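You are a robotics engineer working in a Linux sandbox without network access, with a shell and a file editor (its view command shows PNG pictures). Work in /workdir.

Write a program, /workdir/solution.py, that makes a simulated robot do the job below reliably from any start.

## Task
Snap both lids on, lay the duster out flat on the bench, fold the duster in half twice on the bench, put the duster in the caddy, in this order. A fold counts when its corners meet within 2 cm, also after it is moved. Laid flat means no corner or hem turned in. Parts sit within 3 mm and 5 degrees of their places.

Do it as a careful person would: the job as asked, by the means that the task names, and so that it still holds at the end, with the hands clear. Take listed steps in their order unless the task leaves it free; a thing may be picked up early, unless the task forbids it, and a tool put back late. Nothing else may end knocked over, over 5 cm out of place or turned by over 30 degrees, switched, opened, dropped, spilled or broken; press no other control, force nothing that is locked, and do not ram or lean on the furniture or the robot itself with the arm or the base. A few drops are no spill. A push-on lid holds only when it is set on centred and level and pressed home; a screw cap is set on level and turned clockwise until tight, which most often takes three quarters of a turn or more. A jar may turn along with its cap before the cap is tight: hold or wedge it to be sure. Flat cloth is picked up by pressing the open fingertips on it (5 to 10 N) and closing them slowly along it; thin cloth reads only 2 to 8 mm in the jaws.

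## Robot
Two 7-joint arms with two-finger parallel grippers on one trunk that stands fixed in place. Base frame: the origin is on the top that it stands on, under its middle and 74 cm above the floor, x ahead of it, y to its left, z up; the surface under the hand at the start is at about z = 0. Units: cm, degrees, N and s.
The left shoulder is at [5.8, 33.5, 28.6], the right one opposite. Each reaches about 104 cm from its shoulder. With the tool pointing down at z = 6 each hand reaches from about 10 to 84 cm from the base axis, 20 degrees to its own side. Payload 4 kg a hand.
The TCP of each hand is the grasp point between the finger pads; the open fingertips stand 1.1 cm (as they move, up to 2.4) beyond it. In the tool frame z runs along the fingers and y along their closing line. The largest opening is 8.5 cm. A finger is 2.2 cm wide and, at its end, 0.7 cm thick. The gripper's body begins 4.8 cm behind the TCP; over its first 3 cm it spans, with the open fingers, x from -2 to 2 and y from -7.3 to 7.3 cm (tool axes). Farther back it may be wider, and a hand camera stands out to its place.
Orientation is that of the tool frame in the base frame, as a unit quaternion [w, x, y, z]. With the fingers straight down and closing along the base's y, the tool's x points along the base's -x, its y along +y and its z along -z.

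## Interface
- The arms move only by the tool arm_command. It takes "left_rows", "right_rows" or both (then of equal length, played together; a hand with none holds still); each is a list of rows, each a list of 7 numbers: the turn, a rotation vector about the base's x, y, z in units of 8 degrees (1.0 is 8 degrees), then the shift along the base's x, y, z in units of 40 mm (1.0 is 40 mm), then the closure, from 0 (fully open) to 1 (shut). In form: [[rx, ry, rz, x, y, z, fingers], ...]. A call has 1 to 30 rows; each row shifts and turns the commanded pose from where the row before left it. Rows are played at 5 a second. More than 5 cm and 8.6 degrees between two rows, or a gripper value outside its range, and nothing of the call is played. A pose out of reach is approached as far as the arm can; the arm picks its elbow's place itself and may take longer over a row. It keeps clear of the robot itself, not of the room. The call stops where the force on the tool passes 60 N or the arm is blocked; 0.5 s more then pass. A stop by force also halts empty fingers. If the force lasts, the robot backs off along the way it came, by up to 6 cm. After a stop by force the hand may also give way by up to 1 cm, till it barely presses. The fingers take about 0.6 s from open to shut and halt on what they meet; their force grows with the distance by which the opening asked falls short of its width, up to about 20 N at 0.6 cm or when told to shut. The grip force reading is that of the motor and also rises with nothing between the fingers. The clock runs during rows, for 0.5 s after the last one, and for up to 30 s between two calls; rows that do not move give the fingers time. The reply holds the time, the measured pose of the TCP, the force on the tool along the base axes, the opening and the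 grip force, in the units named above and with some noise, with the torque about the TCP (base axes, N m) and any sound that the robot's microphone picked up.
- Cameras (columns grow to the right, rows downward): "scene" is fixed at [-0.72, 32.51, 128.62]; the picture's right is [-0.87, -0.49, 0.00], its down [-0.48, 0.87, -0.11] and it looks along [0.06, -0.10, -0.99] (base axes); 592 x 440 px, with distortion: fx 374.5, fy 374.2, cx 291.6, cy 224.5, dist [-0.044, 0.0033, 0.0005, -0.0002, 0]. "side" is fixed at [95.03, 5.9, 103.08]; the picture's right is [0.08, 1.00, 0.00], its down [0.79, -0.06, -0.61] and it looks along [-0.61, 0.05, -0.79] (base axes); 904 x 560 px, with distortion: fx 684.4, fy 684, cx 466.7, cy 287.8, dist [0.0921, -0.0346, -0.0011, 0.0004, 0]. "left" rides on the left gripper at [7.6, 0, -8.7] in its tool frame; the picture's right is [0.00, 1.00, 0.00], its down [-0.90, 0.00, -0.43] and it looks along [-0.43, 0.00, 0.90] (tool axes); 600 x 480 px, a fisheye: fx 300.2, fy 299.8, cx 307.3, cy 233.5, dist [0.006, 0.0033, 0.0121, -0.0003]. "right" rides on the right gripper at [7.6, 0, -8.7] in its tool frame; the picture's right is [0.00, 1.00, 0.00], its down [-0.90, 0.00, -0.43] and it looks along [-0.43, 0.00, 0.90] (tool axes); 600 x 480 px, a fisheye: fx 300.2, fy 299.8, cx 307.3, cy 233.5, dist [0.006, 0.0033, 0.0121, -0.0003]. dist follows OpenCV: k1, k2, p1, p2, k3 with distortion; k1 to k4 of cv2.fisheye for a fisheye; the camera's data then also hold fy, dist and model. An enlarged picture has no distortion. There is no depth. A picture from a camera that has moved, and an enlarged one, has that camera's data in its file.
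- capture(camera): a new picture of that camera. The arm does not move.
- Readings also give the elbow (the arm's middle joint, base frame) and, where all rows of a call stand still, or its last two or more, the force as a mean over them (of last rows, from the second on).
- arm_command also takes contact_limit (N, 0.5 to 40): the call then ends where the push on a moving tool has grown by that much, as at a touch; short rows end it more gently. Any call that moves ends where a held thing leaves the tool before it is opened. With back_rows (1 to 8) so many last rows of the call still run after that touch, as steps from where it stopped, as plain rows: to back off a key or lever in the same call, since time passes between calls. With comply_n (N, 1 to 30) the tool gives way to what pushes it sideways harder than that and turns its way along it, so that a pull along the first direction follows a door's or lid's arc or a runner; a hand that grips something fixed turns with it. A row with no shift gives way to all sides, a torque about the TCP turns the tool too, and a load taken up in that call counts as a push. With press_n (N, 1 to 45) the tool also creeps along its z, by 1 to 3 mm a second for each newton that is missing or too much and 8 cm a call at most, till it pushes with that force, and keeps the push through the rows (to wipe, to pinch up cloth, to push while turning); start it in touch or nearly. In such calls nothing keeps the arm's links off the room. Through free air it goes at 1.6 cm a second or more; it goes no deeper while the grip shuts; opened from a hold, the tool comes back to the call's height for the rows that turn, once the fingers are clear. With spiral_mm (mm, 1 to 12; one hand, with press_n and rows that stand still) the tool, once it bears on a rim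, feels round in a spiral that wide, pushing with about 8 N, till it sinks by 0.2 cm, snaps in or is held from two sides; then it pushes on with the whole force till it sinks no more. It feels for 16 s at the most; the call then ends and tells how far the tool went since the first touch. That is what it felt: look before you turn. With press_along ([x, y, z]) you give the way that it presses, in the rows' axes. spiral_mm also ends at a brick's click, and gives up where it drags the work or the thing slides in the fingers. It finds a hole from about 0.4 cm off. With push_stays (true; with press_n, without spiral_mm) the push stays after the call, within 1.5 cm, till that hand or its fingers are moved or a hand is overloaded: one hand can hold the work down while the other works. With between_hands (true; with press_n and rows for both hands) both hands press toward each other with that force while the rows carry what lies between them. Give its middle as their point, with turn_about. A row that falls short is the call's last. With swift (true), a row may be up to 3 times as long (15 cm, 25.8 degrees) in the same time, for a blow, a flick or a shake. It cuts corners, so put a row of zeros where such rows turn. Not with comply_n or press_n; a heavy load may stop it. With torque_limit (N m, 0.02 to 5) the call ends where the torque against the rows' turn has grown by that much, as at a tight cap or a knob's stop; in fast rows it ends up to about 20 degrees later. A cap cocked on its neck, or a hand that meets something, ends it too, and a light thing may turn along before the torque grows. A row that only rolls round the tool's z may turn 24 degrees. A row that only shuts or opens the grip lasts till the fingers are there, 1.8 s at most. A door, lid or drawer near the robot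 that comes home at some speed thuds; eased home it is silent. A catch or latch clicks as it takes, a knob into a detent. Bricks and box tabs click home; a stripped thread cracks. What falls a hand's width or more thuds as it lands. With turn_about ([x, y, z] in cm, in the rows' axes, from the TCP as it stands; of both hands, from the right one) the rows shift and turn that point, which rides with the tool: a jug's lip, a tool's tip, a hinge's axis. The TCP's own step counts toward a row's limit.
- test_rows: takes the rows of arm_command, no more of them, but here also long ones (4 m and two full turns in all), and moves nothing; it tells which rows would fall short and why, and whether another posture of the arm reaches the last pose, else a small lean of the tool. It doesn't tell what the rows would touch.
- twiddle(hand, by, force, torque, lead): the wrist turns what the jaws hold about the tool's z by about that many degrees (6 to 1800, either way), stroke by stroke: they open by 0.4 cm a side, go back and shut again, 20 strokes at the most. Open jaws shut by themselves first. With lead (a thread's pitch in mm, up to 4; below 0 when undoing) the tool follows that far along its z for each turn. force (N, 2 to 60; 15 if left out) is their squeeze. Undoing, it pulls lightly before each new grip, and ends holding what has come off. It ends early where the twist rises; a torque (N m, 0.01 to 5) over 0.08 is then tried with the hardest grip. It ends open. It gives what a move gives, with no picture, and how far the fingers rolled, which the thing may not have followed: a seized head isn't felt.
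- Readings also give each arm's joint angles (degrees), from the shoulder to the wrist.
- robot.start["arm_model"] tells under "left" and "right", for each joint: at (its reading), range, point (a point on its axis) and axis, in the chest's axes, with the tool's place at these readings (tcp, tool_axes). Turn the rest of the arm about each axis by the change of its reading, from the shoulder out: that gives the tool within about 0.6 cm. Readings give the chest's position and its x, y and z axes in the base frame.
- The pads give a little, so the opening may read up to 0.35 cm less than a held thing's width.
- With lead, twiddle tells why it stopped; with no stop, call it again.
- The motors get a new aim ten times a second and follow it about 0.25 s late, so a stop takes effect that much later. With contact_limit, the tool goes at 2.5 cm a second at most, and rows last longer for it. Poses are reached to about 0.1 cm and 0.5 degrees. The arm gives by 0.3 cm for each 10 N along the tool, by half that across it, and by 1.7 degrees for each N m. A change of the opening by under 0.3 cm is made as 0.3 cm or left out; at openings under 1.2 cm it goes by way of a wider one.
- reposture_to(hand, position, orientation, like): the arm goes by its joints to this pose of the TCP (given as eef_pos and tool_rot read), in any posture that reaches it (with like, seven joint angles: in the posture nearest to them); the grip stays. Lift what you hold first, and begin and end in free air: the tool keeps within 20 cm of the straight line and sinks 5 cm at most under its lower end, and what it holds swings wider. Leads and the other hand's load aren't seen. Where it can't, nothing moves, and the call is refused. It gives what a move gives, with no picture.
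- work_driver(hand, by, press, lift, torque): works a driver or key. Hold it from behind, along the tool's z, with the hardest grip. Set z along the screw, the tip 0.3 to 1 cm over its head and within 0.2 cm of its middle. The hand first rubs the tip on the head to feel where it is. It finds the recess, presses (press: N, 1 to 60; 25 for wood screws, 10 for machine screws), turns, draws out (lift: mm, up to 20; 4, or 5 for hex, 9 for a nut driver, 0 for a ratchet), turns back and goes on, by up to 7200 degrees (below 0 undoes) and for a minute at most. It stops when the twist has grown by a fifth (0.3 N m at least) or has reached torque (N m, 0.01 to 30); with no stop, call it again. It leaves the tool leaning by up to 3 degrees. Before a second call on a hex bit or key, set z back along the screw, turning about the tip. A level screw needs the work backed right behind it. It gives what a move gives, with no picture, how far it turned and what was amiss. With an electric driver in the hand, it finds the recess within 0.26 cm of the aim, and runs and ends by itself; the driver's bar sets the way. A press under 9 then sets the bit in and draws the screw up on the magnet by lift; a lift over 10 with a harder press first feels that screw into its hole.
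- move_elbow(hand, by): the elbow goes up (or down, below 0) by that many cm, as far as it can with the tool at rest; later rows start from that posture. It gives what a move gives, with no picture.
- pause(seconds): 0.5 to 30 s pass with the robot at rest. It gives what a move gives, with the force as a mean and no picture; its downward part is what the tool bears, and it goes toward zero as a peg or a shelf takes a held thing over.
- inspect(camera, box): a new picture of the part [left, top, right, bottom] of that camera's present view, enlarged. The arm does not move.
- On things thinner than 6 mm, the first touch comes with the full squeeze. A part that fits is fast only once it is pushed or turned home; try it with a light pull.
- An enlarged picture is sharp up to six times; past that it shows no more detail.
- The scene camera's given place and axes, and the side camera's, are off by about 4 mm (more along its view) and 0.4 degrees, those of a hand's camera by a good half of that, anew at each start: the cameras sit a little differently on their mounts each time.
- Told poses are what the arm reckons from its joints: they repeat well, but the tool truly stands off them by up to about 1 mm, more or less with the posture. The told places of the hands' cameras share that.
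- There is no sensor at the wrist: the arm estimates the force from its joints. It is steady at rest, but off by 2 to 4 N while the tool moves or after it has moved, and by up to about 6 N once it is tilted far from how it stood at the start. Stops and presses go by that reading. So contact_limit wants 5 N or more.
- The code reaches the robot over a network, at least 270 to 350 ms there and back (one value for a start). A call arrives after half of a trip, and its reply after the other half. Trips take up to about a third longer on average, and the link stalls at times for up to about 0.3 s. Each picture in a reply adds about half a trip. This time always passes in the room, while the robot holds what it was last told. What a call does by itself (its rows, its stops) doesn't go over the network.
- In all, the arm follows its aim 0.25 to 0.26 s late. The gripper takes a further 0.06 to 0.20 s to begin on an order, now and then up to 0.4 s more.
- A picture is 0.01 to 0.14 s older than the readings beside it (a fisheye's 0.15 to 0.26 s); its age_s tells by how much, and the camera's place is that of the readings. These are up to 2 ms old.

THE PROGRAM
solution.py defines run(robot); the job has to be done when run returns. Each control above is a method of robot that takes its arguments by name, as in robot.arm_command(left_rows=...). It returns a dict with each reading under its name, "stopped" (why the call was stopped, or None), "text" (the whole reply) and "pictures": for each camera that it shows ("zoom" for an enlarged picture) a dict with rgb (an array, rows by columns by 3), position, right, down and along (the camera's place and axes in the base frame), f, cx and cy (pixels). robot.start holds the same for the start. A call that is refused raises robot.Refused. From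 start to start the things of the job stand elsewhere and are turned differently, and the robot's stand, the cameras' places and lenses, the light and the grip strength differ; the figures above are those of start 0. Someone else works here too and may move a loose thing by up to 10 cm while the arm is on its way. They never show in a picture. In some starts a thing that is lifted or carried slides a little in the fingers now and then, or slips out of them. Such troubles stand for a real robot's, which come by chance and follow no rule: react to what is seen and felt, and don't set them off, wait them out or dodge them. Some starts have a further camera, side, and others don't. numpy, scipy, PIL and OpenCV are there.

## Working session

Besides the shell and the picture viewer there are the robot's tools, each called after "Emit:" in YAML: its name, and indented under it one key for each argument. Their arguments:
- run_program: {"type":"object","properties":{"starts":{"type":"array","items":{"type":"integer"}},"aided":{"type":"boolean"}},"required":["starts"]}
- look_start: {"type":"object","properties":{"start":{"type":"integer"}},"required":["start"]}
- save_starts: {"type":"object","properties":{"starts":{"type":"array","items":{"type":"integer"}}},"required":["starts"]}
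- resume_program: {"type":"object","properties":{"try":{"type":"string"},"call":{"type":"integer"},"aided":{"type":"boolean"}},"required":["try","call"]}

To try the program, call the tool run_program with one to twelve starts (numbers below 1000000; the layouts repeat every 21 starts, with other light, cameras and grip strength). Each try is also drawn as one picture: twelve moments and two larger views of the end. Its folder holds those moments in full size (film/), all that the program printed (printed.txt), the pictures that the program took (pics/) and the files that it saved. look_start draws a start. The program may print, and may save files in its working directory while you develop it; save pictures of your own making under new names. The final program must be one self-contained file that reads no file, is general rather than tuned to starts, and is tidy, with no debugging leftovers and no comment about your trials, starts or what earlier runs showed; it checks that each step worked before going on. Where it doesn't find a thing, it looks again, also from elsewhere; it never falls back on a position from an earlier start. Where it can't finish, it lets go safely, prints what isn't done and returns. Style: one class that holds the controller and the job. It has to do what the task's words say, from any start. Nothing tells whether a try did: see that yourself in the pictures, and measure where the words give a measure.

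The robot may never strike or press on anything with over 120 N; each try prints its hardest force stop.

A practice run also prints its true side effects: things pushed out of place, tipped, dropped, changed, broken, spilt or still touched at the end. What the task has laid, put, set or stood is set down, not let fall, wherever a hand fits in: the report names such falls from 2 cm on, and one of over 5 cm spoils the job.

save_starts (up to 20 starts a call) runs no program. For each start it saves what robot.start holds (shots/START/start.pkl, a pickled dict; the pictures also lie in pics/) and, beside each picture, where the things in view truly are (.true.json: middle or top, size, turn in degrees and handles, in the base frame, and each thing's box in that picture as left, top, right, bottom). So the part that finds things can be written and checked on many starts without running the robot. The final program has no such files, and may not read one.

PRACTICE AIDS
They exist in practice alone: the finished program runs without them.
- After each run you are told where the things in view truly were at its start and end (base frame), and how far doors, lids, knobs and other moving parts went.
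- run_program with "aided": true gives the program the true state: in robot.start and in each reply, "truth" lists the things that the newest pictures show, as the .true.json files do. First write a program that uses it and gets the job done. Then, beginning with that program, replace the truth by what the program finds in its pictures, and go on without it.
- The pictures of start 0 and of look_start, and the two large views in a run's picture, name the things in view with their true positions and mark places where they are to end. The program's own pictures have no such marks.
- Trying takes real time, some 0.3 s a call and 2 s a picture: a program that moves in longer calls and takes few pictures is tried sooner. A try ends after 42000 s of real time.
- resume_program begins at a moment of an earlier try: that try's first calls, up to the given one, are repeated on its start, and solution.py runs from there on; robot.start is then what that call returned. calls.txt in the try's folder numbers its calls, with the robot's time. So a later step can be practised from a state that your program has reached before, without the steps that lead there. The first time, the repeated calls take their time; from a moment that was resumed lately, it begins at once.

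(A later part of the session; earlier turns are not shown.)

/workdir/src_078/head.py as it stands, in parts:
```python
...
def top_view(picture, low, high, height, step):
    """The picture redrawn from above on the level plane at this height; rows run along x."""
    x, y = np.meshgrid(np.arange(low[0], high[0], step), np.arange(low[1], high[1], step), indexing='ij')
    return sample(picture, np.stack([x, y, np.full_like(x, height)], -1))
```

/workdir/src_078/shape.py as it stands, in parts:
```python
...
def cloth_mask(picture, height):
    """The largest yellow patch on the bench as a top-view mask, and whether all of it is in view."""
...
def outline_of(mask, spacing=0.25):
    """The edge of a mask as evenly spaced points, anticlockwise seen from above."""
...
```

View /workdir/v/p.png

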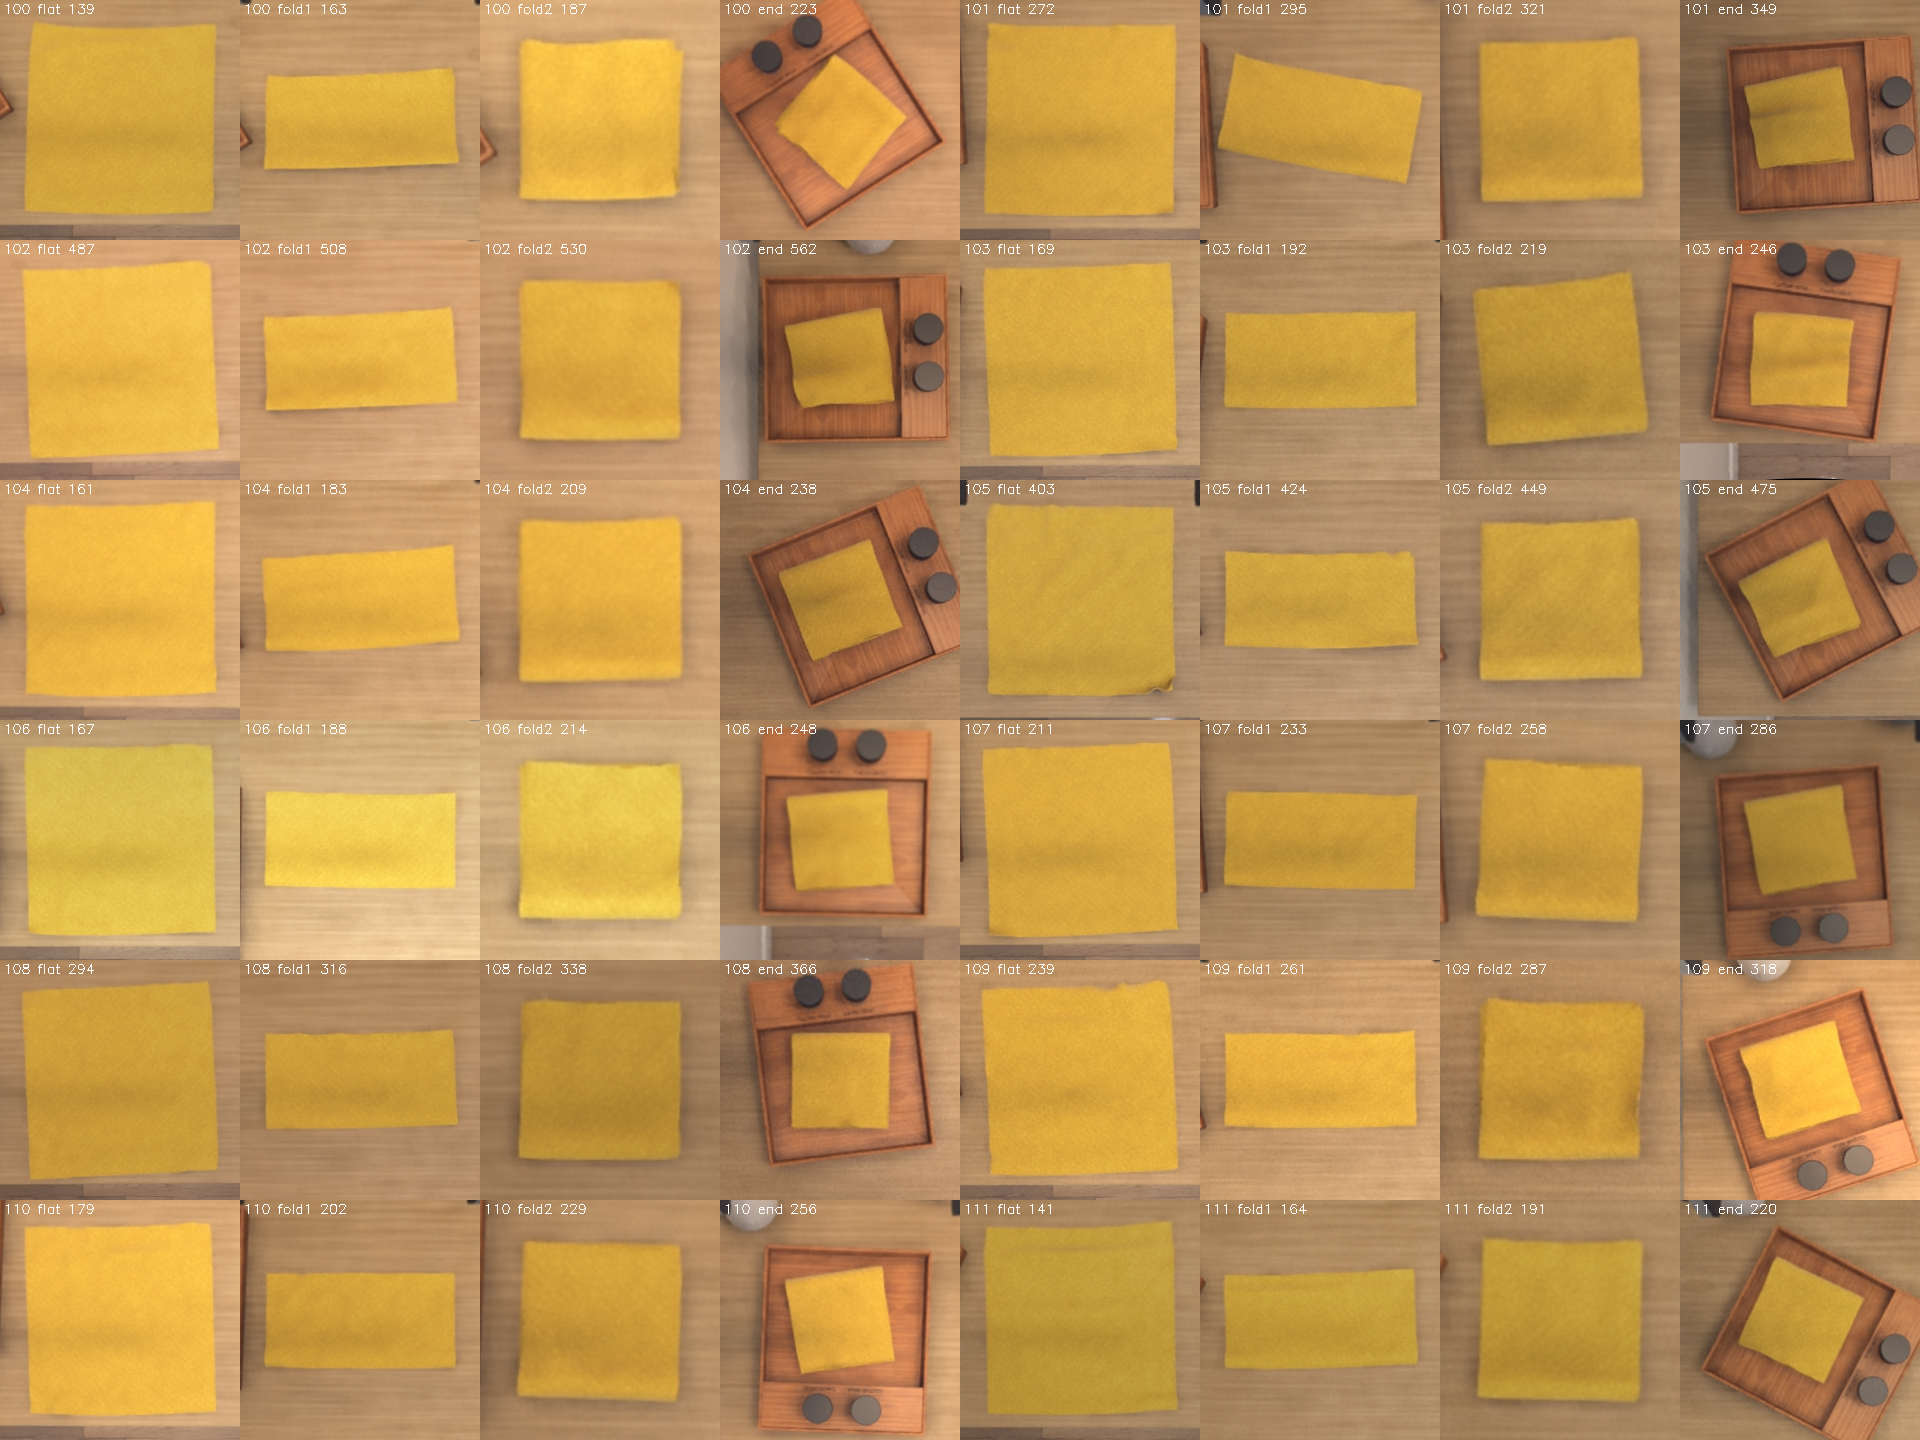

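```bash
cd /workdir && python3 - <<'EOF'
import sys, json, numpy as np, cv2
sys.path.insert(0, 'v'); import solution_078 as S
from PIL import Image
def load(j):
    d = json.load(open(j)); p = {k: (np.array(v) if isinstance(v, list) else v) for k, v in d.items()}
    p['rgb'] = np.array(Image.open(j[:-5] + '.png').convert('RGB')); return p
import glob
ims = []
for j in sorted(glob.glob('runs/078_start105/pics/4[01]*.json'))[:4]:
    p = load(j); m, _ = S.cloth_mask(p, 0.2); o = S.outline_of(m); c = o[np.argmax(o.sum(1))]
    im, _ = S.top_view(p, c - 8, c + 4, 0.2, 0.03); im = np.ascontiguousarray(im.clip(0, 255).astype(np.uint8)[:400, :400, ::-1])
    cv2.putText(im, j.split('/')[-1], (3, 15), 0, 0.5, (255, 255, 255), 1); ims.append(im)
cv2.imwrite('v/m.png', np.hstack(ims))
EOF
```

```text
(no output)
```

View /workdir/v/m.png

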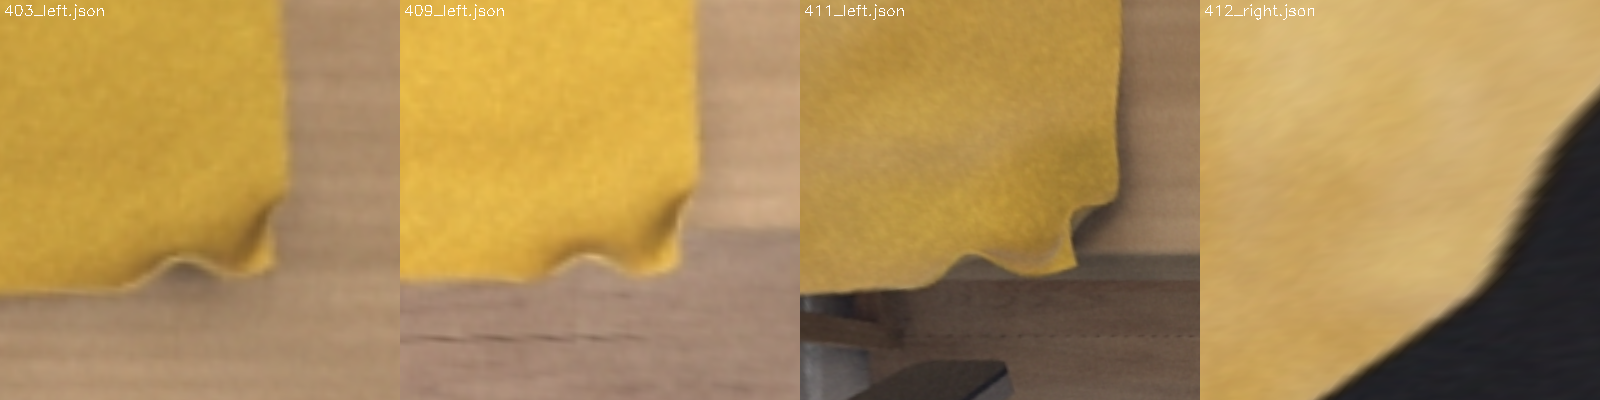

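Emit:
run_program:
  starts: [112,113,114,115,116,117,118,119,120,4321,77777,650003]
  aided: false

```text
start 112: the program ran to its end; ended at 634 s after 216 calls; force stops 0; side effects: none; picture: runs/079_start112/film.png
truly, at the start (base frame, cm): pot lid middle [20.1, -13.1, 3.0], turned 7.0 degrees; pot lid middle [41.1, -10.3, 3.0], turned 7.0 degrees; duster middle [32.0, 6.6, 1.9], its own corners [[39.3, 11.2, 0.1], [40.6, 1.4, 0.2], [30.8, 10.8, 4.0], [25.3, 15.1, 0.5]], 20% lying open; bench top [16.5, 35.0, 0.0], turned -90.0 degrees; caddy top [32.5, -26.2, 0.6], turned -173.0 degrees; caddy middle [32.0, -22.6, 2.3], turned 7.0 degrees; yellow plug middle [35.8, 75.5, 2.1], turned 90.0 degrees; yellow lead middle [45.3, 79.3, 1.7]; yellow plug middle [35.8, 83.0, 2.1], turned 90.0 degrees; red plug middle [35.8, 87.5, 2.1], turned 90.0 degrees
truly, at the end (base frame, cm): pot lid middle [27.0, -12.1, 4.7], turned 8.0 degrees; pot lid middle [34.2, -11.2, 4.7], turned 12.0 degrees; duster middle [31.7, -26.6, 1.0], its own corners [[40.1, -32.6, 0.9], [40.2, -32.9, 0.7], [39.9, -33.1, 1.6], [40.0, -33.0, 0.9]], 26% lying open; bench top [16.5, 35.0, 0.0], turned -90.0 degrees; caddy top [32.5, -26.2, 0.6], turned -173.0 degrees; caddy middle [32.0, -22.6, 2.3], turned 7.0 degrees; yellow plug middle [35.8, 75.5, 2.1], turned 90.0 degrees; yellow lead middle [45.3, 79.3, 1.7]; yellow plug middle [35.8, 83.0, 2.1], turned 90.0 degrees
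The job is done.

start 113: the program ran to its end; ended at 528 s after 193 calls; force stops 0; side effects: none; picture: runs/079_start113/film.png
truly, at the start (base frame, cm): pot lid middle [17.8, -27.5, 3.0], turned 48.0 degrees; pot lid middle [32.0, -11.7, 3.0], turned 48.0 degrees; duster middle [30.4, 10.8, 1.8], its own corners [[37.7, 19.2, 0.1], [40.7, 8.9, 0.2], [25.1, 11.3, 0.1], [24.3, 20.0, 0.1]], 26% lying open; bench top [16.5, 35.0, 0.0], turned -90.0 degrees; caddy top [35.8, -29.3, 0.6], turned -132.0 degrees; caddy middle [33.1, -26.9, 2.3], turned 48.0 degrees; yellow plug middle [35.8, 75.5, 2.1], turned 90.0 degrees; yellow lead middle [45.3, 79.3, 1.7]; yellow plug middle [35.8, 83.0, 2.1], turned 90.0 degrees; red plug middle [35.8, 87.5, 2.1], turned 90.0 degrees
truly, at the end (base frame, cm): pot lid middle [22.5, -22.2, 4.8], turned 47.0 degrees; pot lid middle [27.3, -16.9, 4.7], turned 85.0 degrees; duster middle [35.6, -30.1, 1.0], its own corners [[38.8, -39.9, 1.2], [38.7, -40.1, 1.0], [38.6, -40.2, 0.7], [38.6, -39.7, 1.6]], 26% lying open; bench top [16.5, 35.0, 0.0], turned -90.0 degrees; caddy top [35.8, -29.3, 0.6], turned -132.0 degrees; caddy middle [33.1, -26.9, 2.3], turned 48.0 degrees; yellow plug middle [35.8, 75.5, 2.1], turned 90.0 degrees; yellow lead middle [45.3, 79.3, 1.7]; yellow plug middle [35.8, 83.0, 2.1], turned 90.0 degrees
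The job is done.

start 114: the program ran to its end; ended at 711 s after 253 calls; force stops 0; side effects: none; picture: runs/079_start114/film.png
truly, at the start (base frame, cm): pot lid middle [22.3, -14.6, 3.0], turned 16.0 degrees; pot lid middle [42.7, -8.7, 3.0], turned 16.0 degrees; duster middle [28.5, 5.2, 1.9], its own corners [[34.4, 6.4, 0.1], [36.9, -1.2, 0.5], [24.2, 9.9, 1.2], [26.1, 16.3, 0.2]], 21% lying open; bench top [16.5, 35.0, 0.0], turned -90.0 degrees; caddy top [36.6, -25.7, 0.6], turned -164.0 degrees; yellow plug middle [35.8, 75.5, 2.1], turned 90.0 degrees; caddy middle [35.6, -22.2, 2.3], turned 16.0 degrees; yellow lead middle [45.3, 79.3, 1.7]; yellow plug middle [35.8, 83.0, 2.1], turned 90.0 degrees; red plug middle [35.8, 87.5, 2.1], turned 90.0 degrees; red lead middle [45.3, 91.2, 1.7]; red plug middle [35.8, 95.0, 2.1], turned 90.0 degrees; listening rig middle [35.6, 94.5, 7.7], turned 90.0 degrees
truly, at the end (base frame, cm): pot lid middle [29.1, -12.6, 4.7], turned 18.0 degrees; pot lid middle [36.0, -10.6, 4.7], turned 19.0 degrees; duster middle [35.8, -25.8, 1.0], its own corners [[45.1, -31.1, 1.1], [44.7, -29.8, 1.5], [45.0, -31.0, 0.7], [45.1, -31.1, 0.9]], 26% lying open; bench top [16.5, 35.0, 0.0], turned -90.0 degrees; caddy top [36.7, -25.6, 0.6], turned -164.0 degrees; caddy middle [35.6, -22.2, 2.3], turned 16.0 degrees; yellow plug middle [35.8, 75.5, 2.1], turned 90.0 degrees; yellow lead middle [45.3, 79.3, 1.7]; yellow plug middle [35.8, 83.0, 2.1], turned 90.0 degrees
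The job is done.

start 115: the program ran to its end; ended at 543 s after 195 calls; force stops 0; side effects: none; picture: runs/079_start115/film.png
truly, at the start (base frame, cm): pot lid middle [18.0, -21.8, 3.0], turned 55.0 degrees; pot lid middle [30.1, -4.4, 3.0], turned 55.0 degrees; duster middle [26.5, 4.6, 2.0], its own corners [[33.1, 10.0, 0.1], [34.8, -0.4, 0.1], [28.0, 7.9, 4.7], [23.2, 13.1, 0.1]], 19% lying open; bench top [16.5, 35.0, 0.0], turned -90.0 degrees; caddy top [36.0, -21.5, 0.6], turned -125.0 degrees; caddy middle [33.1, -19.4, 2.3], turned 55.0 degrees; yellow plug middle [35.8, 75.5, 2.1], turned 90.0 degrees; yellow lead middle [45.3, 79.3, 1.7]
truly, at the end (base frame, cm): pot lid middle [22.2, -15.3, 4.7], turned 59.0 degrees; pot lid middle [26.4, -9.5, 4.7], turned 54.0 degrees; duster middle [36.6, -22.5, 1.2], its own corners [[37.7, -32.0, 0.7], [37.9, -32.1, 1.2], [39.1, -32.7, 1.1], [38.7, -31.7, 0.7]], 26% lying open; bench top [16.5, 35.0, 0.0], turned -90.0 degrees; caddy top [36.1, -21.0, 0.6], turned -126.0 degrees; caddy middle [33.2, -18.9, 2.3], turned 54.0 degrees; yellow plug middle [35.8, 75.5, 2.1], turned 90.0 degrees; yellow lead middle [45.3, 79.3, 1.7]; yellow plug middle [35.8, 83.0, 2.1], turned 90.0 degrees
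The job is done.

start 116: the program ran to its end; ended at 1843 s after 659 calls; force stops 0; side effects: none; picture: runs/079_start116/film.png
truly, at the start (base frame, cm): pot lid middle [39.8, -36.8, 3.0], turned 171.0 degrees; pot lid middle [18.8, -33.6, 3.0], turned 171.0 degrees; duster middle [24.1, 7.5, 2.1], its own corners [[30.2, 10.9, 0.1], [34.1, 3.1, 0.1], [24.0, 9.7, 5.5], [22.3, 14.6, 0.1]], 20% lying open; bench top [16.5, 35.0, 0.0], turned -90.0 degrees; caddy top [31.4, -20.7, 0.6], turned -9.0 degrees; yellow plug middle [35.8, 75.5, 2.1], turned 90.0 degrees; yellow lead middle [45.3, 79.3, 1.7]; yellow plug middle [35.8, 83.0, 2.1], turned 90.0 degrees; red plug middle [35.8, 87.5, 2.1], turned 90.0 degrees; red lead middle [45.3, 91.2, 1.7]; caddy middle [30.9, -24.3, 2.3], turned 171.0 degrees
truly, at the end (base frame, cm): pot lid middle [32.8, -35.7, 4.7], turned 132.0 degrees; pot lid middle [25.7, -34.7, 4.7], turned 170.0 degrees; duster middle [31.2, -21.0, 1.0], its own corners [[38.3, -28.9, 1.4], [38.1, -28.6, 1.6], [38.1, -29.1, 0.8], [38.3, -29.0, 1.3]], 26% lying open; bench top [16.5, 35.0, 0.0], turned -90.0 degrees; caddy top [31.4, -20.7, 0.6], turned -8.0 degrees; caddy middle [30.9, -24.3, 2.3], turned 172.0 degrees; yellow plug middle [35.8, 75.5, 2.1], turned 90.0 degrees; yellow lead middle [45.3, 79.3, 1.7]
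The job is done.

start 117: the program ran to its end; ended at 615 s after 210 calls; force stops 0; side effects: none; picture: runs/079_start117/film.png
truly, at the start (base frame, cm): pot lid middle [39.5, -37.0, 3.0], turned 159.0 degrees; pot lid middle [19.7, -29.4, 3.0], turned 159.0 degrees; duster middle [26.7, 4.8, 2.4], its own corners [[30.7, 8.7, 0.1], [35.9, 2.5, 0.1], [22.3, 7.9, 5.1], [17.0, 8.1, 0.4]], 19% lying open; bench top [16.5, 35.0, 0.0], turned -90.0 degrees; caddy top [34.8, -19.5, 0.6], turned -21.0 degrees; yellow plug middle [35.8, 75.5, 2.1], turned 90.0 degrees; yellow lead middle [45.3, 79.3, 1.7]
truly, at the end (base frame, cm): pot lid middle [32.9, -34.5, 4.7], turned 133.0 degrees; pot lid middle [26.2, -31.9, 4.7], turned 159.0 degrees; duster middle [33.9, -19.9, 1.0], its own corners [[38.6, -29.4, 1.2], [38.9, -29.2, 1.0], [39.0, -29.1, 0.9], [39.0, -28.9, 0.7]], 27% lying open; bench top [16.5, 35.0, 0.0], turned -90.0 degrees; caddy top [34.8, -19.5, 0.6], turned -21.0 degrees; caddy middle [33.5, -22.9, 2.3], turned 159.0 degrees; yellow plug middle [35.8, 75.5, 2.1], turned 90.0 degrees; yellow lead middle [45.3, 79.3, 1.7]; yellow plug middle [35.8, 83.0, 2.1], turned 90.0 degrees
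The job is done.

start 118: the program ran to its end; ended at 855 s after 314 calls; force stops 0; side effects: none; picture: runs/079_start118/film.png
truly, at the start (base frame, cm): pot lid middle [38.2, -43.3, 3.0], turned 165.0 degrees; pot lid middle [17.8, -37.7, 3.0], turned 165.0 degrees; duster middle [23.6, -5.3, 2.1], its own corners [[27.3, 0.0, 0.1], [33.7, -6.8, 0.1], [17.6, -1.9, 1.5], [13.8, -1.8, 0.1]], 19% lying open; bench top [16.5, 25.0, 0.0], turned -90.0 degrees; caddy top [31.8, -26.4, 0.6], turned -15.0 degrees; caddy middle [30.9, -29.9, 2.3], turned 165.0 degrees; yellow plug middle [35.8, 65.5, 2.1], turned 90.0 degrees
truly, at the end (base frame, cm): pot lid middle [31.5, -41.5, 4.7], turned -156.0 degrees; pot lid middle [24.5, -39.6, 4.7], turned 167.0 degrees; duster middle [30.8, -26.4, 1.0], its own corners [[36.3, -35.3, 1.3], [36.4, -35.4, 0.7], [36.3, -35.5, 0.9], [36.5, -35.3, 0.9]], 26% lying open; bench top [16.5, 25.0, 0.0], turned -90.0 degrees; caddy top [31.9, -26.4, 0.6], turned -15.0 degrees; caddy middle [30.9, -29.9, 2.3], turned 165.0 degrees; yellow plug middle [35.8, 65.5, 2.1], turned 90.0 degrees; yellow lead middle [45.3, 69.3, 1.7]; yellow plug middle [35.8, 73.0, 2.1], turned 90.0 degrees; red plug middle [35.8, 77.5, 2.1], turned 90.0 degrees; red lead middle [45.3, 81.2, 1.7]
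The job is done.

start 119: the program ran to its end; ended at 711 s after 239 calls; force stops 0; side effects: none; picture: runs/079_start119/film.png
truly, at the start (base frame, cm): pot lid middle [47.8, -39.7, 3.0], turned -152.0 degrees; pot lid middle [29.0, -49.6, 3.0], turned -152.0 degrees; duster middle [23.5, -3.5, 2.4], its own corners [[29.7, -3.1, 0.1], [31.5, -10.8, 0.9], [20.5, 0.4, 5.5], [27.0, 5.7, 0.1]], 19% lying open; bench top [16.5, 25.0, 0.0], turned -90.0 degrees; caddy top [31.6, -31.7, 0.6], turned 28.0 degrees; caddy middle [33.3, -34.9, 2.3], turned -152.0 degrees
truly, at the end (base frame, cm): pot lid middle [41.6, -43.0, 4.7], turned -149.0 degrees; pot lid middle [35.3, -46.3, 4.7], turned -151.0 degrees; duster middle [30.5, -32.5, 1.0], its own corners [[40.1, -36.9, 1.3], [39.9, -36.7, 1.5], [40.2, -37.0, 0.7], [40.1, -36.9, 0.9]], 26% lying open; bench top [16.5, 25.0, 0.0], turned -90.0 degrees; caddy top [31.6, -31.7, 0.6], turned 28.0 degrees; caddy middle [33.3, -34.9, 2.3], turned -152.0 degrees; yellow plug middle [35.8, 65.5, 2.1], turned 90.0 degrees; yellow lead middle [45.3, 69.3, 1.7]; yellow plug middle [35.8, 73.0, 2.1], turned 90.0 degrees; red plug middle [35.8, 77.5, 2.1], turned 90.0 degrees; red lead middle [45.3, 81.2, 1.7]
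The job is done.

start 120: the program ran to its end; ended at 710 s after 236 calls; force stops 0; side effects: none; picture: runs/079_start120/film.png
truly, at the start (base frame, cm): pot lid middle [18.9, -43.4, 3.0], turned 78.0 degrees; pot lid middle [23.2, -22.6, 3.0], turned 78.0 degrees; duster middle [23.3, -2.2, 1.8], its own corners [[29.4, 1.8, 0.1], [35.1, -3.5, 1.4], [16.6, -3.6, 0.1], [20.7, 4.6, 0.7]], 26% lying open; bench top [16.5, 25.0, 0.0], turned -90.0 degrees; caddy top [35.3, -35.9, 0.6], turned -102.0 degrees
truly, at the end (base frame, cm): pot lid middle [20.3, -36.5, 4.7], turned 77.0 degrees; pot lid middle [21.7, -29.5, 4.7], turned 29.0 degrees; duster middle [34.4, -36.2, 1.0], its own corners [[41.8, -43.8, 1.3], [42.0, -43.7, 1.3], [40.8, -43.8, 1.7], [42.1, -43.7, 1.6]], 27% lying open; bench top [16.5, 25.0, 0.0], turned -90.0 degrees; caddy top [35.3, -35.9, 0.6], turned -102.0 degrees; caddy middle [31.8, -35.2, 2.3], turned 78.0 degrees; yellow plug middle [35.8, 65.5, 2.1], turned 90.0 degrees; yellow lead middle [45.3, 69.3, 1.7]; yellow plug middle [35.8, 73.0, 2.1], turned 90.0 degrees; red plug middle [35.8, 77.5, 2.1], turned 90.0 degrees; red lead middle [45.3, 81.2, 1.7]
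The job is done.

start 4321: the program ran to its end; ended at 484 s after 168 calls; force stops 0; side effects: none; picture: runs/079_start4321/film.png
truly, at the start (base frame, cm): pot lid middle [28.1, -27.6, 3.0], turned 122.0 degrees; pot lid middle [16.7, -9.7, 3.0], turned 122.0 degrees; duster middle [32.0, 10.1, 2.1], its own corners [[38.5, 11.9, 0.1], [41.6, 5.8, 0.4], [22.8, 13.4, 0.1], [28.1, 20.5, 0.1]], 21% lying open; bench top [16.5, 35.0, 0.0], turned -90.0 degrees; caddy top [34.7, -10.8, 0.7], turned -58.0 degrees; caddy middle [31.7, -12.7, 2.4], turned 122.0 degrees; yellow plug middle [35.8, 75.5, 2.1], turned 90.0 degrees; yellow lead middle [45.3, 79.3, 1.7]; yellow plug middle [35.8, 83.0, 2.1], turned 90.0 degrees; red plug middle [35.8, 87.5, 2.1], turned 90.0 degrees
truly, at the end (base frame, cm): pot lid middle [24.4, -21.6, 4.7], turned 121.0 degrees; pot lid middle [20.5, -15.6, 4.7], turned 48.0 degrees; duster middle [34.6, -11.4, 1.1], its own corners [[35.0, -20.7, 0.8], [36.4, -21.1, 0.7], [36.3, -21.6, 0.8], [36.4, -21.5, 1.2]], 26% lying open; bench top [16.5, 35.0, 0.0], turned -90.0 degrees; caddy top [34.7, -10.8, 0.6], turned -58.0 degrees; caddy middle [31.7, -12.7, 2.3], turned 122.0 degrees; yellow plug middle [35.8, 75.5, 2.1], turned 90.0 degrees; yellow lead middle [45.3, 79.3, 1.7]; yellow plug middle [35.8, 83.0, 2.1], turned 90.0 degrees
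The job is done.

start 77777: the program ran to its end; ended at 525 s after 172 calls; force stops 0; side effects: none; picture: runs/079_start77777/film.png
truly, at the start (base frame, cm): pot lid middle [47.8, -39.7, 3.0], turned -152.0 degrees; pot lid middle [29.0, -49.6, 3.0], turned -152.0 degrees; duster middle [23.5, -3.5, 2.4], its own corners [[29.7, -3.1, 0.1], [31.5, -10.8, 0.9], [20.5, 0.4, 5.5], [27.0, 5.7, 0.1]], 19% lying open; bench top [16.5, 25.0, 0.0], turned -90.0 degrees; caddy top [31.6, -31.7, 0.6], turned 28.0 degrees; caddy middle [33.3, -34.9, 2.3], turned -152.0 degrees
truly, at the end (base frame, cm): pot lid middle [41.6, -43.0, 4.7], turned -149.0 degrees; pot lid middle [35.3, -46.3, 4.7], turned -151.0 degrees; duster middle [30.9, -32.7, 1.0], its own corners [[40.6, -36.2, 0.7], [40.8, -36.7, 1.2], [40.8, -36.8, 1.4], [40.6, -36.8, 1.5]], 27% lying open; bench top [16.5, 25.0, 0.0], turned -90.0 degrees; caddy top [31.6, -31.7, 0.6], turned 28.0 degrees; caddy middle [33.3, -34.9, 2.3], turned -152.0 degrees; yellow plug middle [35.8, 65.5, 2.1], turned 90.0 degrees; yellow lead middle [45.3, 69.3, 1.7]; yellow plug middle [35.8, 73.0, 2.1], turned 90.0 degrees; red plug middle [35.8, 77.5, 2.1], turned 90.0 degrees; red lead middle [45.3, 81.2, 1.7]
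The job is done.

start 650003: the program ran to its end; ended at 681 s after 233 calls; force stops 0; side effects: none; picture: runs/079_start650003/film.png
truly, at the start (base frame, cm): pot lid middle [39.8, -36.8, 3.0], turned 171.0 degrees; pot lid middle [18.8, -33.6, 3.0], turned 171.0 degrees; duster middle [24.1, 7.5, 2.1], its own corners [[30.2, 10.9, 0.1], [34.1, 3.1, 0.1], [24.0, 9.7, 5.5], [22.3, 14.6, 0.1]], 20% lying open; bench top [16.5, 35.0, 0.0], turned -90.0 degrees; caddy top [31.4, -20.7, 0.6], turned -9.0 degrees; caddy middle [30.9, -24.3, 2.3], turned 171.0 degrees; yellow plug middle [35.8, 75.5, 2.1], turned 90.0 degrees; yellow lead middle [45.3, 79.3, 1.7]
truly, at the end (base frame, cm): pot lid middle [32.9, -35.7, 4.7], turned 132.0 degrees; pot lid middle [25.7, -34.6, 4.7], turned 170.0 degrees; duster middle [30.5, -21.0, 1.0], its own corners [[36.9, -29.4, 1.4], [37.1, -29.0, 1.1], [37.3, -28.8, 0.8], [36.7, -29.6, 1.4]], 26% lying open; bench top [16.5, 35.0, 0.0], turned -90.0 degrees; caddy top [31.4, -20.7, 0.6], turned -8.0 degrees; caddy middle [30.9, -24.3, 2.3], turned 172.0 degrees; yellow plug middle [35.8, 75.5, 2.1], turned 90.0 degrees; yellow lead middle [45.3, 79.3, 1.7]; yellow plug middle [35.8, 83.0, 2.1], turned 90.0 degrees
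The job is done.
```

```bash
cd /workdir && cmp solution.py runs/079_start112/solution.py && cmp solution.py runs/078_start100/solution.py && echo same-file && python3 chk.py $(ls -d runs/079_start* | sort -V)
python3 - <<'EOF'
import numpy as np, itertools
C = {100:[[34.2,-21.3,0.8],[34.1,-21.3,0.7],[35.3,-20.4,1.5],[35.4,-21.0,0.7]],
101:[[40.1,-30.5,1.1],[40.2,-30.3,1.0],[40.1,-30.5,0.7],[39.7,-30.6,0.7]],
102:[[36.5,-43.8,1.0],[36.6,-44.1,1.2],[36.8,-44.3,1.3],[36.6,-43.7,2.5]],
103:[[49.1,-27.2,0.7],[50.0,-26.8,1.5],[50.0,-27.1,1.3],[49.7,-27.0,0.9]],
104:[[44.4,-28.0,0.8],[44.2,-28.5,0.7],[44.3,-28.7,1.4],[44.6,-28.4,0.9]],
105:[[46.4,-33.7,1.3],[45.8,-34.4,0.7],[46.2,-34.2,0.8],[46.2,-33.6,0.9]],
106:[[50.5,-33.0,0.7],[50.1,-33.2,2.5],[50.6,-33.5,1.2],[50.6,-33.1,0.8]],
107:[[33.9,-23.8,1.4],[33.9,-23.7,0.8],[33.9,-23.8,0.7],[33.7,-23.9,1.5]],
108:[[39.8,-39.4,0.9],[39.7,-39.2,0.7],[39.5,-39.7,1.3],[39.5,-39.5,1.0]],
109:[[37.2,-32.2,1.0],[37.0,-32.5,1.9],[37.3,-31.8,0.7],[37.1,-31.6,1.0]],
110:[[34.6,-24.1,1.4],[34.8,-23.8,1.3],[34.9,-24.2,1.3],[34.3,-24.2,1.5]],
111:[[32.4,-33.1,1.4],[32.6,-33.1,1.2],[32.7,-32.8,1.0],[32.5,-32.9,0.7]],
112:[[40.1,-32.6,0.9],[40.2,-32.9,0.7],[39.9,-33.1,1.6],[40.0,-33.0,0.9]],
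113:[[38.8,-39.9,1.2],[38.7,-40.1,1.0],[38.6,-40.2,0.7],[38.6,-39.7,1.6]],
114:[[45.1,-31.1,1.1],[44.7,-29.8,1.5],[45.0,-31.0,0.7],[45.1,-31.1,0.9]],
115:[[37.7,-32.0,0.7],[37.9,-32.1,1.2],[39.1,-32.7,1.1],[38.7,-31.7,0.7]],
116:[[38.3,-28.9,1.4],[38.1,-28.6,1.6],[38.1,-29.1,0.8],[38.3,-29.0,1.3]],
117:[[38.6,-29.4,1.2],[38.9,-29.2,1.0],[39.0,-29.1,0.9],[39.0,-28.9,0.7]],
118:[[36.3,-35.3,1.3],[36.4,-35.4,0.7],[36.3,-35.5,0.9],[36.5,-35.3,0.9]],
119:[[40.1,-36.9,1.3],[39.9,-36.7,1.5],[40.2,-37.0,0.7],[40.1,-36.9,0.9]],
120:[[41.8,-43.8,1.3],[42.0,-43.7,1.3],[40.8,-43.8,1.7],[42.1,-43.7,1.6]],
4321:[[35.0,-20.7,0.8],[36.4,-21.1,0.7],[36.3,-21.6,0.8],[36.4,-21.5,1.2]],
77777:[[40.6,-36.2,0.7],[40.8,-36.7,1.2],[40.8,-36.8,1.4],[40.6,-36.8,1.5]],
650003:[[36.9,-29.4,1.4],[37.1,-29.0,1.1],[37.3,-28.8,0.8],[36.7,-29.6,1.4]]}
print({k: round(float(max(np.linalg.norm(np.subtract(a, b)) for a, b in itertools.combinations(c, 2))), 2) for k, c in C.items()})
EOF
```

```text
same-file
112: 006:a192 015:a181 039:a182 063:a180 065:a189 081:a324 097:a395 105:a403 123:a934[1.5,3.1] 140:a718 158:a890[0.6,3.1] 178:a1002[1.0,0.8] 184:a999[1.0,0.8] 201:a504 212:a501 228:a256 232:a250 241:a253 256:a248 258:a249
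     flat 178 sides [31.7 31.8 31.4 32. ] corner [0.5 0.5 0.8 1. ]
     fold1 201 sides [31.7 15.8 32.2 15.9] corner [0.3 0.3 0.7 0.6]
     fold2 228 sides [16.  16.3 15.6 16.1] corner [0.2 0.3 0.2 0.4]
113: 006:a248 016:a238 038:a239 061:a238 064:a239 080:a363 097:a588 115:a811 135:a916[2.1,1.9] 156:a987[0.7,0.5] 163:a988[0.6,0.4] 179:a505 190:a498 206:a250 208:a260 216:a242 231:a257 233:a257
     flat 156 sides [31.7 31.6 31.  31.5] corner [0.4 0.6 0.7 0.4]
     fold1 179 sides [15.6 32.  16.2 31.6] corner [0.3 0.4 0.5 0.3]
     fold2 206 sides [15.8 15.8 16.2 15.5] corner [0.2 0.3 0.3 0.3]
114: 006:a207 015:a209 038:a209 062:a207 065:a197 081:a355 098:a605 118:a905[2.4,2.0] 137:a859 154:a819 171:a861 186:a904[2.1,2.8] 202:a901[1.1,2.6] 222:a996[0.8,0.7] 229:a997[0.8,0.7] 244:a498 254:a509 269:a250 272:a259 282:a246 296:a256 298:a256
     flat 222 sides [31.6 31.6 31.4 31.7] corner [0.4 0.2 0.8 0.3]
     fold1 244 sides [31.7 15.5 31.9 15.6] corner [0.4 0.4 0.  0.1]
     fold2 269 sides [15.7 16.1 15.7 15.6] corner [0.1 0.3 0.3 0.1]
115: 006:a171 013:a185 038:a185 062:a184 065:a171 081:a355 100:a617 116:a769 133:a870 150:a931[0.9,1.5] 157:a955[0.7,0.6] 174:a485 184:a484 200:a256 203:a265 211:a247 218:a249 232:a249 234:a249
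     flat 150 sides [31.3 29.7 30.7 30.7] corner [0.9 0.3 0.7 0.7]
     fold1 174 sides [30.6 15.3 31.9 15.8] corner [0.2 0.3 0.6 0.8]
     fold2 200 sides [16.7 15.2 15.6 16.5] corner [0.7 0.6 0.2 0.3]
116: 012:a216 061:a184 078:a331 092:a425 111:a444 130:a474 147:a512 162:a305 177:a303 194:a238 208:a369 225:a287 239:a299 253:a364 267:a294 280:a280 294:a216 313:a242 326:a340 339:a302 354:a508 368:a703 386:a716 404:a666 420:a605 435:a574 449:a751 460:a695 476:a265 490:a344 506:a502 523:a509 537:a744 552:a414 566:a647 583:a335 595:a376 610:a438 616:a661 634:a838 652:a969[0.9,0.6] 658:a971[0.9,0.7] 673:a489 682:a492 697:a246 699:a254 706:a241 720:a253 722:a253
     flat 652 sides [31.3 30.9 31.1 31.3] corner [0.2 0.1 0.9 0.6]
     fold1 673 sides [15.7 31.9 15.2 31.2] corner [0.3 0.4 0.2 0.2]
     fold2 697 sides [15.7 15.6 15.9 15.5] corner [0.2 0.1 0.5 0.4]
117: 007:a196 017:a194 040:a195 064:a195 067:a180 083:a434 098:a316 114:a275 135:a707 152:a866 173:a998[0.6,1.0] 181:a998[0.6,0.9] 197:a510 207:a509 223:a258 225:a254 234:a254 249:a254 252:a253
     flat 173 sides [31.5 31.3 31.3 32.2] corner [0.3 0.4 0.3 0.6]
     fold1 197 sides [31.7 16.1 32.1 15.8] corner [0.1 0.4 0.2 0.5]
     fold2 223 sides [16.1 16.2 15.8 16.4] corner [0.5 0.3 0.4 0.5]
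118: 008:a196 018:a179 041:a180 065:a179 067:a200 084:a326 098:a463 115:a363 130:a348 146:a350 162:a266 179:a295 195:a772 209:a834 223:a777 241:a780 255:a803 271:a894[0.9,3.1] 291:a992[0.7,0.5] 297:a993[0.7,0.6] 311:a509 321:a501 336:a254 338:a269 346:a250 360:a259 362:a259
     flat 291 sides [31.7 31.4 31.7 31.2] corner [0.4 0.7 0.5 0.1]
     fold1 311 sides [31.7 16.1 32.  15.9] corner [0.2 0.3 0.4 0.5]
     fold2 336 sides [16.2 15.9 16.2 15.6] corner [0.5 0.3 0.3 0.3]
119: 008:a195 018:a200 041:a206 065:a205 068:a180 083:a381 101:a543 121:a731 141:a857 163:a841 181:a872 204:a988[0.5,0.5] 211:a988[0.6,0.5] 225:a501 235:a503 250:a248 253:a262 261:a244 282:a258 284:a258
     flat 204 sides [31.4 31.7 31.3 31.5] corner [0.5 0.3 0.5 0.5]
     fold1 225 sides [15.7 31.8 15.7 31.9] corner [0.2 0.2 0.1 0.2]
     fold2 250 sides [15.7 15.7 16.  15.6] corner [0.3 0.1 0.3 0.4]
120: 008:a246 018:a278 043:a278 067:a278 069:a243 085:a387 101:a630 121:a809 142:a885[0.7,3.3] 163:a955[1.9,1.8] 184:a965[1.0,0.8] 192:a969[1.0,0.7] 200:a967[1.1,0.8] 215:a495 225:a496 233:a495 248:a246 251:a271 261:a247 277:a263 280:a263
     flat 192 sides [31.5 31.1 31.5 30.5] corner [1.  0.2 0.4 0.2]
     fold1 215 sides [15.7 31.6 15.3 32.1] corner [0.5 0.3 0.2 0.3]
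     fold2 248 sides [15.9 15.2 16.1 15.5] corner [0.4 0.2 0.2 0.2]
4321: 006:a189 016:a197 041:a196 064:a198 067:a184 082:a388 102:a788 126:a967[0.6,0.5] 133:a971[0.6,0.4] 149:a490 160:a492 176:a247 178:a256 191:a245 206:a248 209:a247
     flat 126 sides [31.1 31.  31.3 31. ] corner [0.2 0.4 0.6 0.6]
     fold1 149 sides [15.4 31.7 15.7 31.2] corner [0.2 0.6 0.2 0.3]
     fold2 176 sides [15.4 15.7 15.9 15.6] corner [0.1 0.3 0.3 0.3]
77777: 008:a183 017:a205 043:a205 066:a200 068:a177 084:a392 106:a737 127:a982[0.8,0.7] 133:a984[1.3,1.0] 150:a498 159:a504 175:a254 177:a262 187:a250 208:a262 210:a262
     flat 127 sides [31.7 31.5 31.  31.6] corner [0.6 0.2 0.8 0.6]
     fold1 150 sides [31.5 15.5 31.9 15.7] corner [0.3 0.1 0.2 0.3]
     fold2 175 sides [15.9 15.9 15.7 16.3] corner [0.3 0.2 0.4 0.2]
650003: 016:a205 039:a206 063:a206 066:a187 082:a342 099:a473 116:a370 123:a386 139:a508 158:a661 164:a686 181:a843 201:a986[0.6,0.7] 207:a985[0.8,1.1] 224:a505 236:a503 251:a255 253:a260 262:a254 277:a256 279:a255
     flat 201 sides [31.7 31.6 31.  31.2] corner [0.4 0.2 0.5 0.6]
     fold1 224 sides [31.9 15.9 31.8 15.9] corner [0.3 0.3 0.5 0.4]
     fold2 251 sides [15.8 16.1 15.6 16.3] corner [0.5 0.3 0.4 0.2]
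{100: 1.7, 101: 0.66, 102: 1.51, 103: 1.27, 104: 0.93, 105: 1.1, 106: 1.85, 107: 0.83, 108: 0.81, 109: 1.42, 110: 0.67, 111: 0.73, 112: 0.97, 113: 1.03, 114: 1.49, 115: 1.62, 116: 0.94, 117: 0.81, 118: 0.62, 119: 0.91, 120: 1.31, 4321: 1.66, 77777: 1.0, 650003: 1.17}
```

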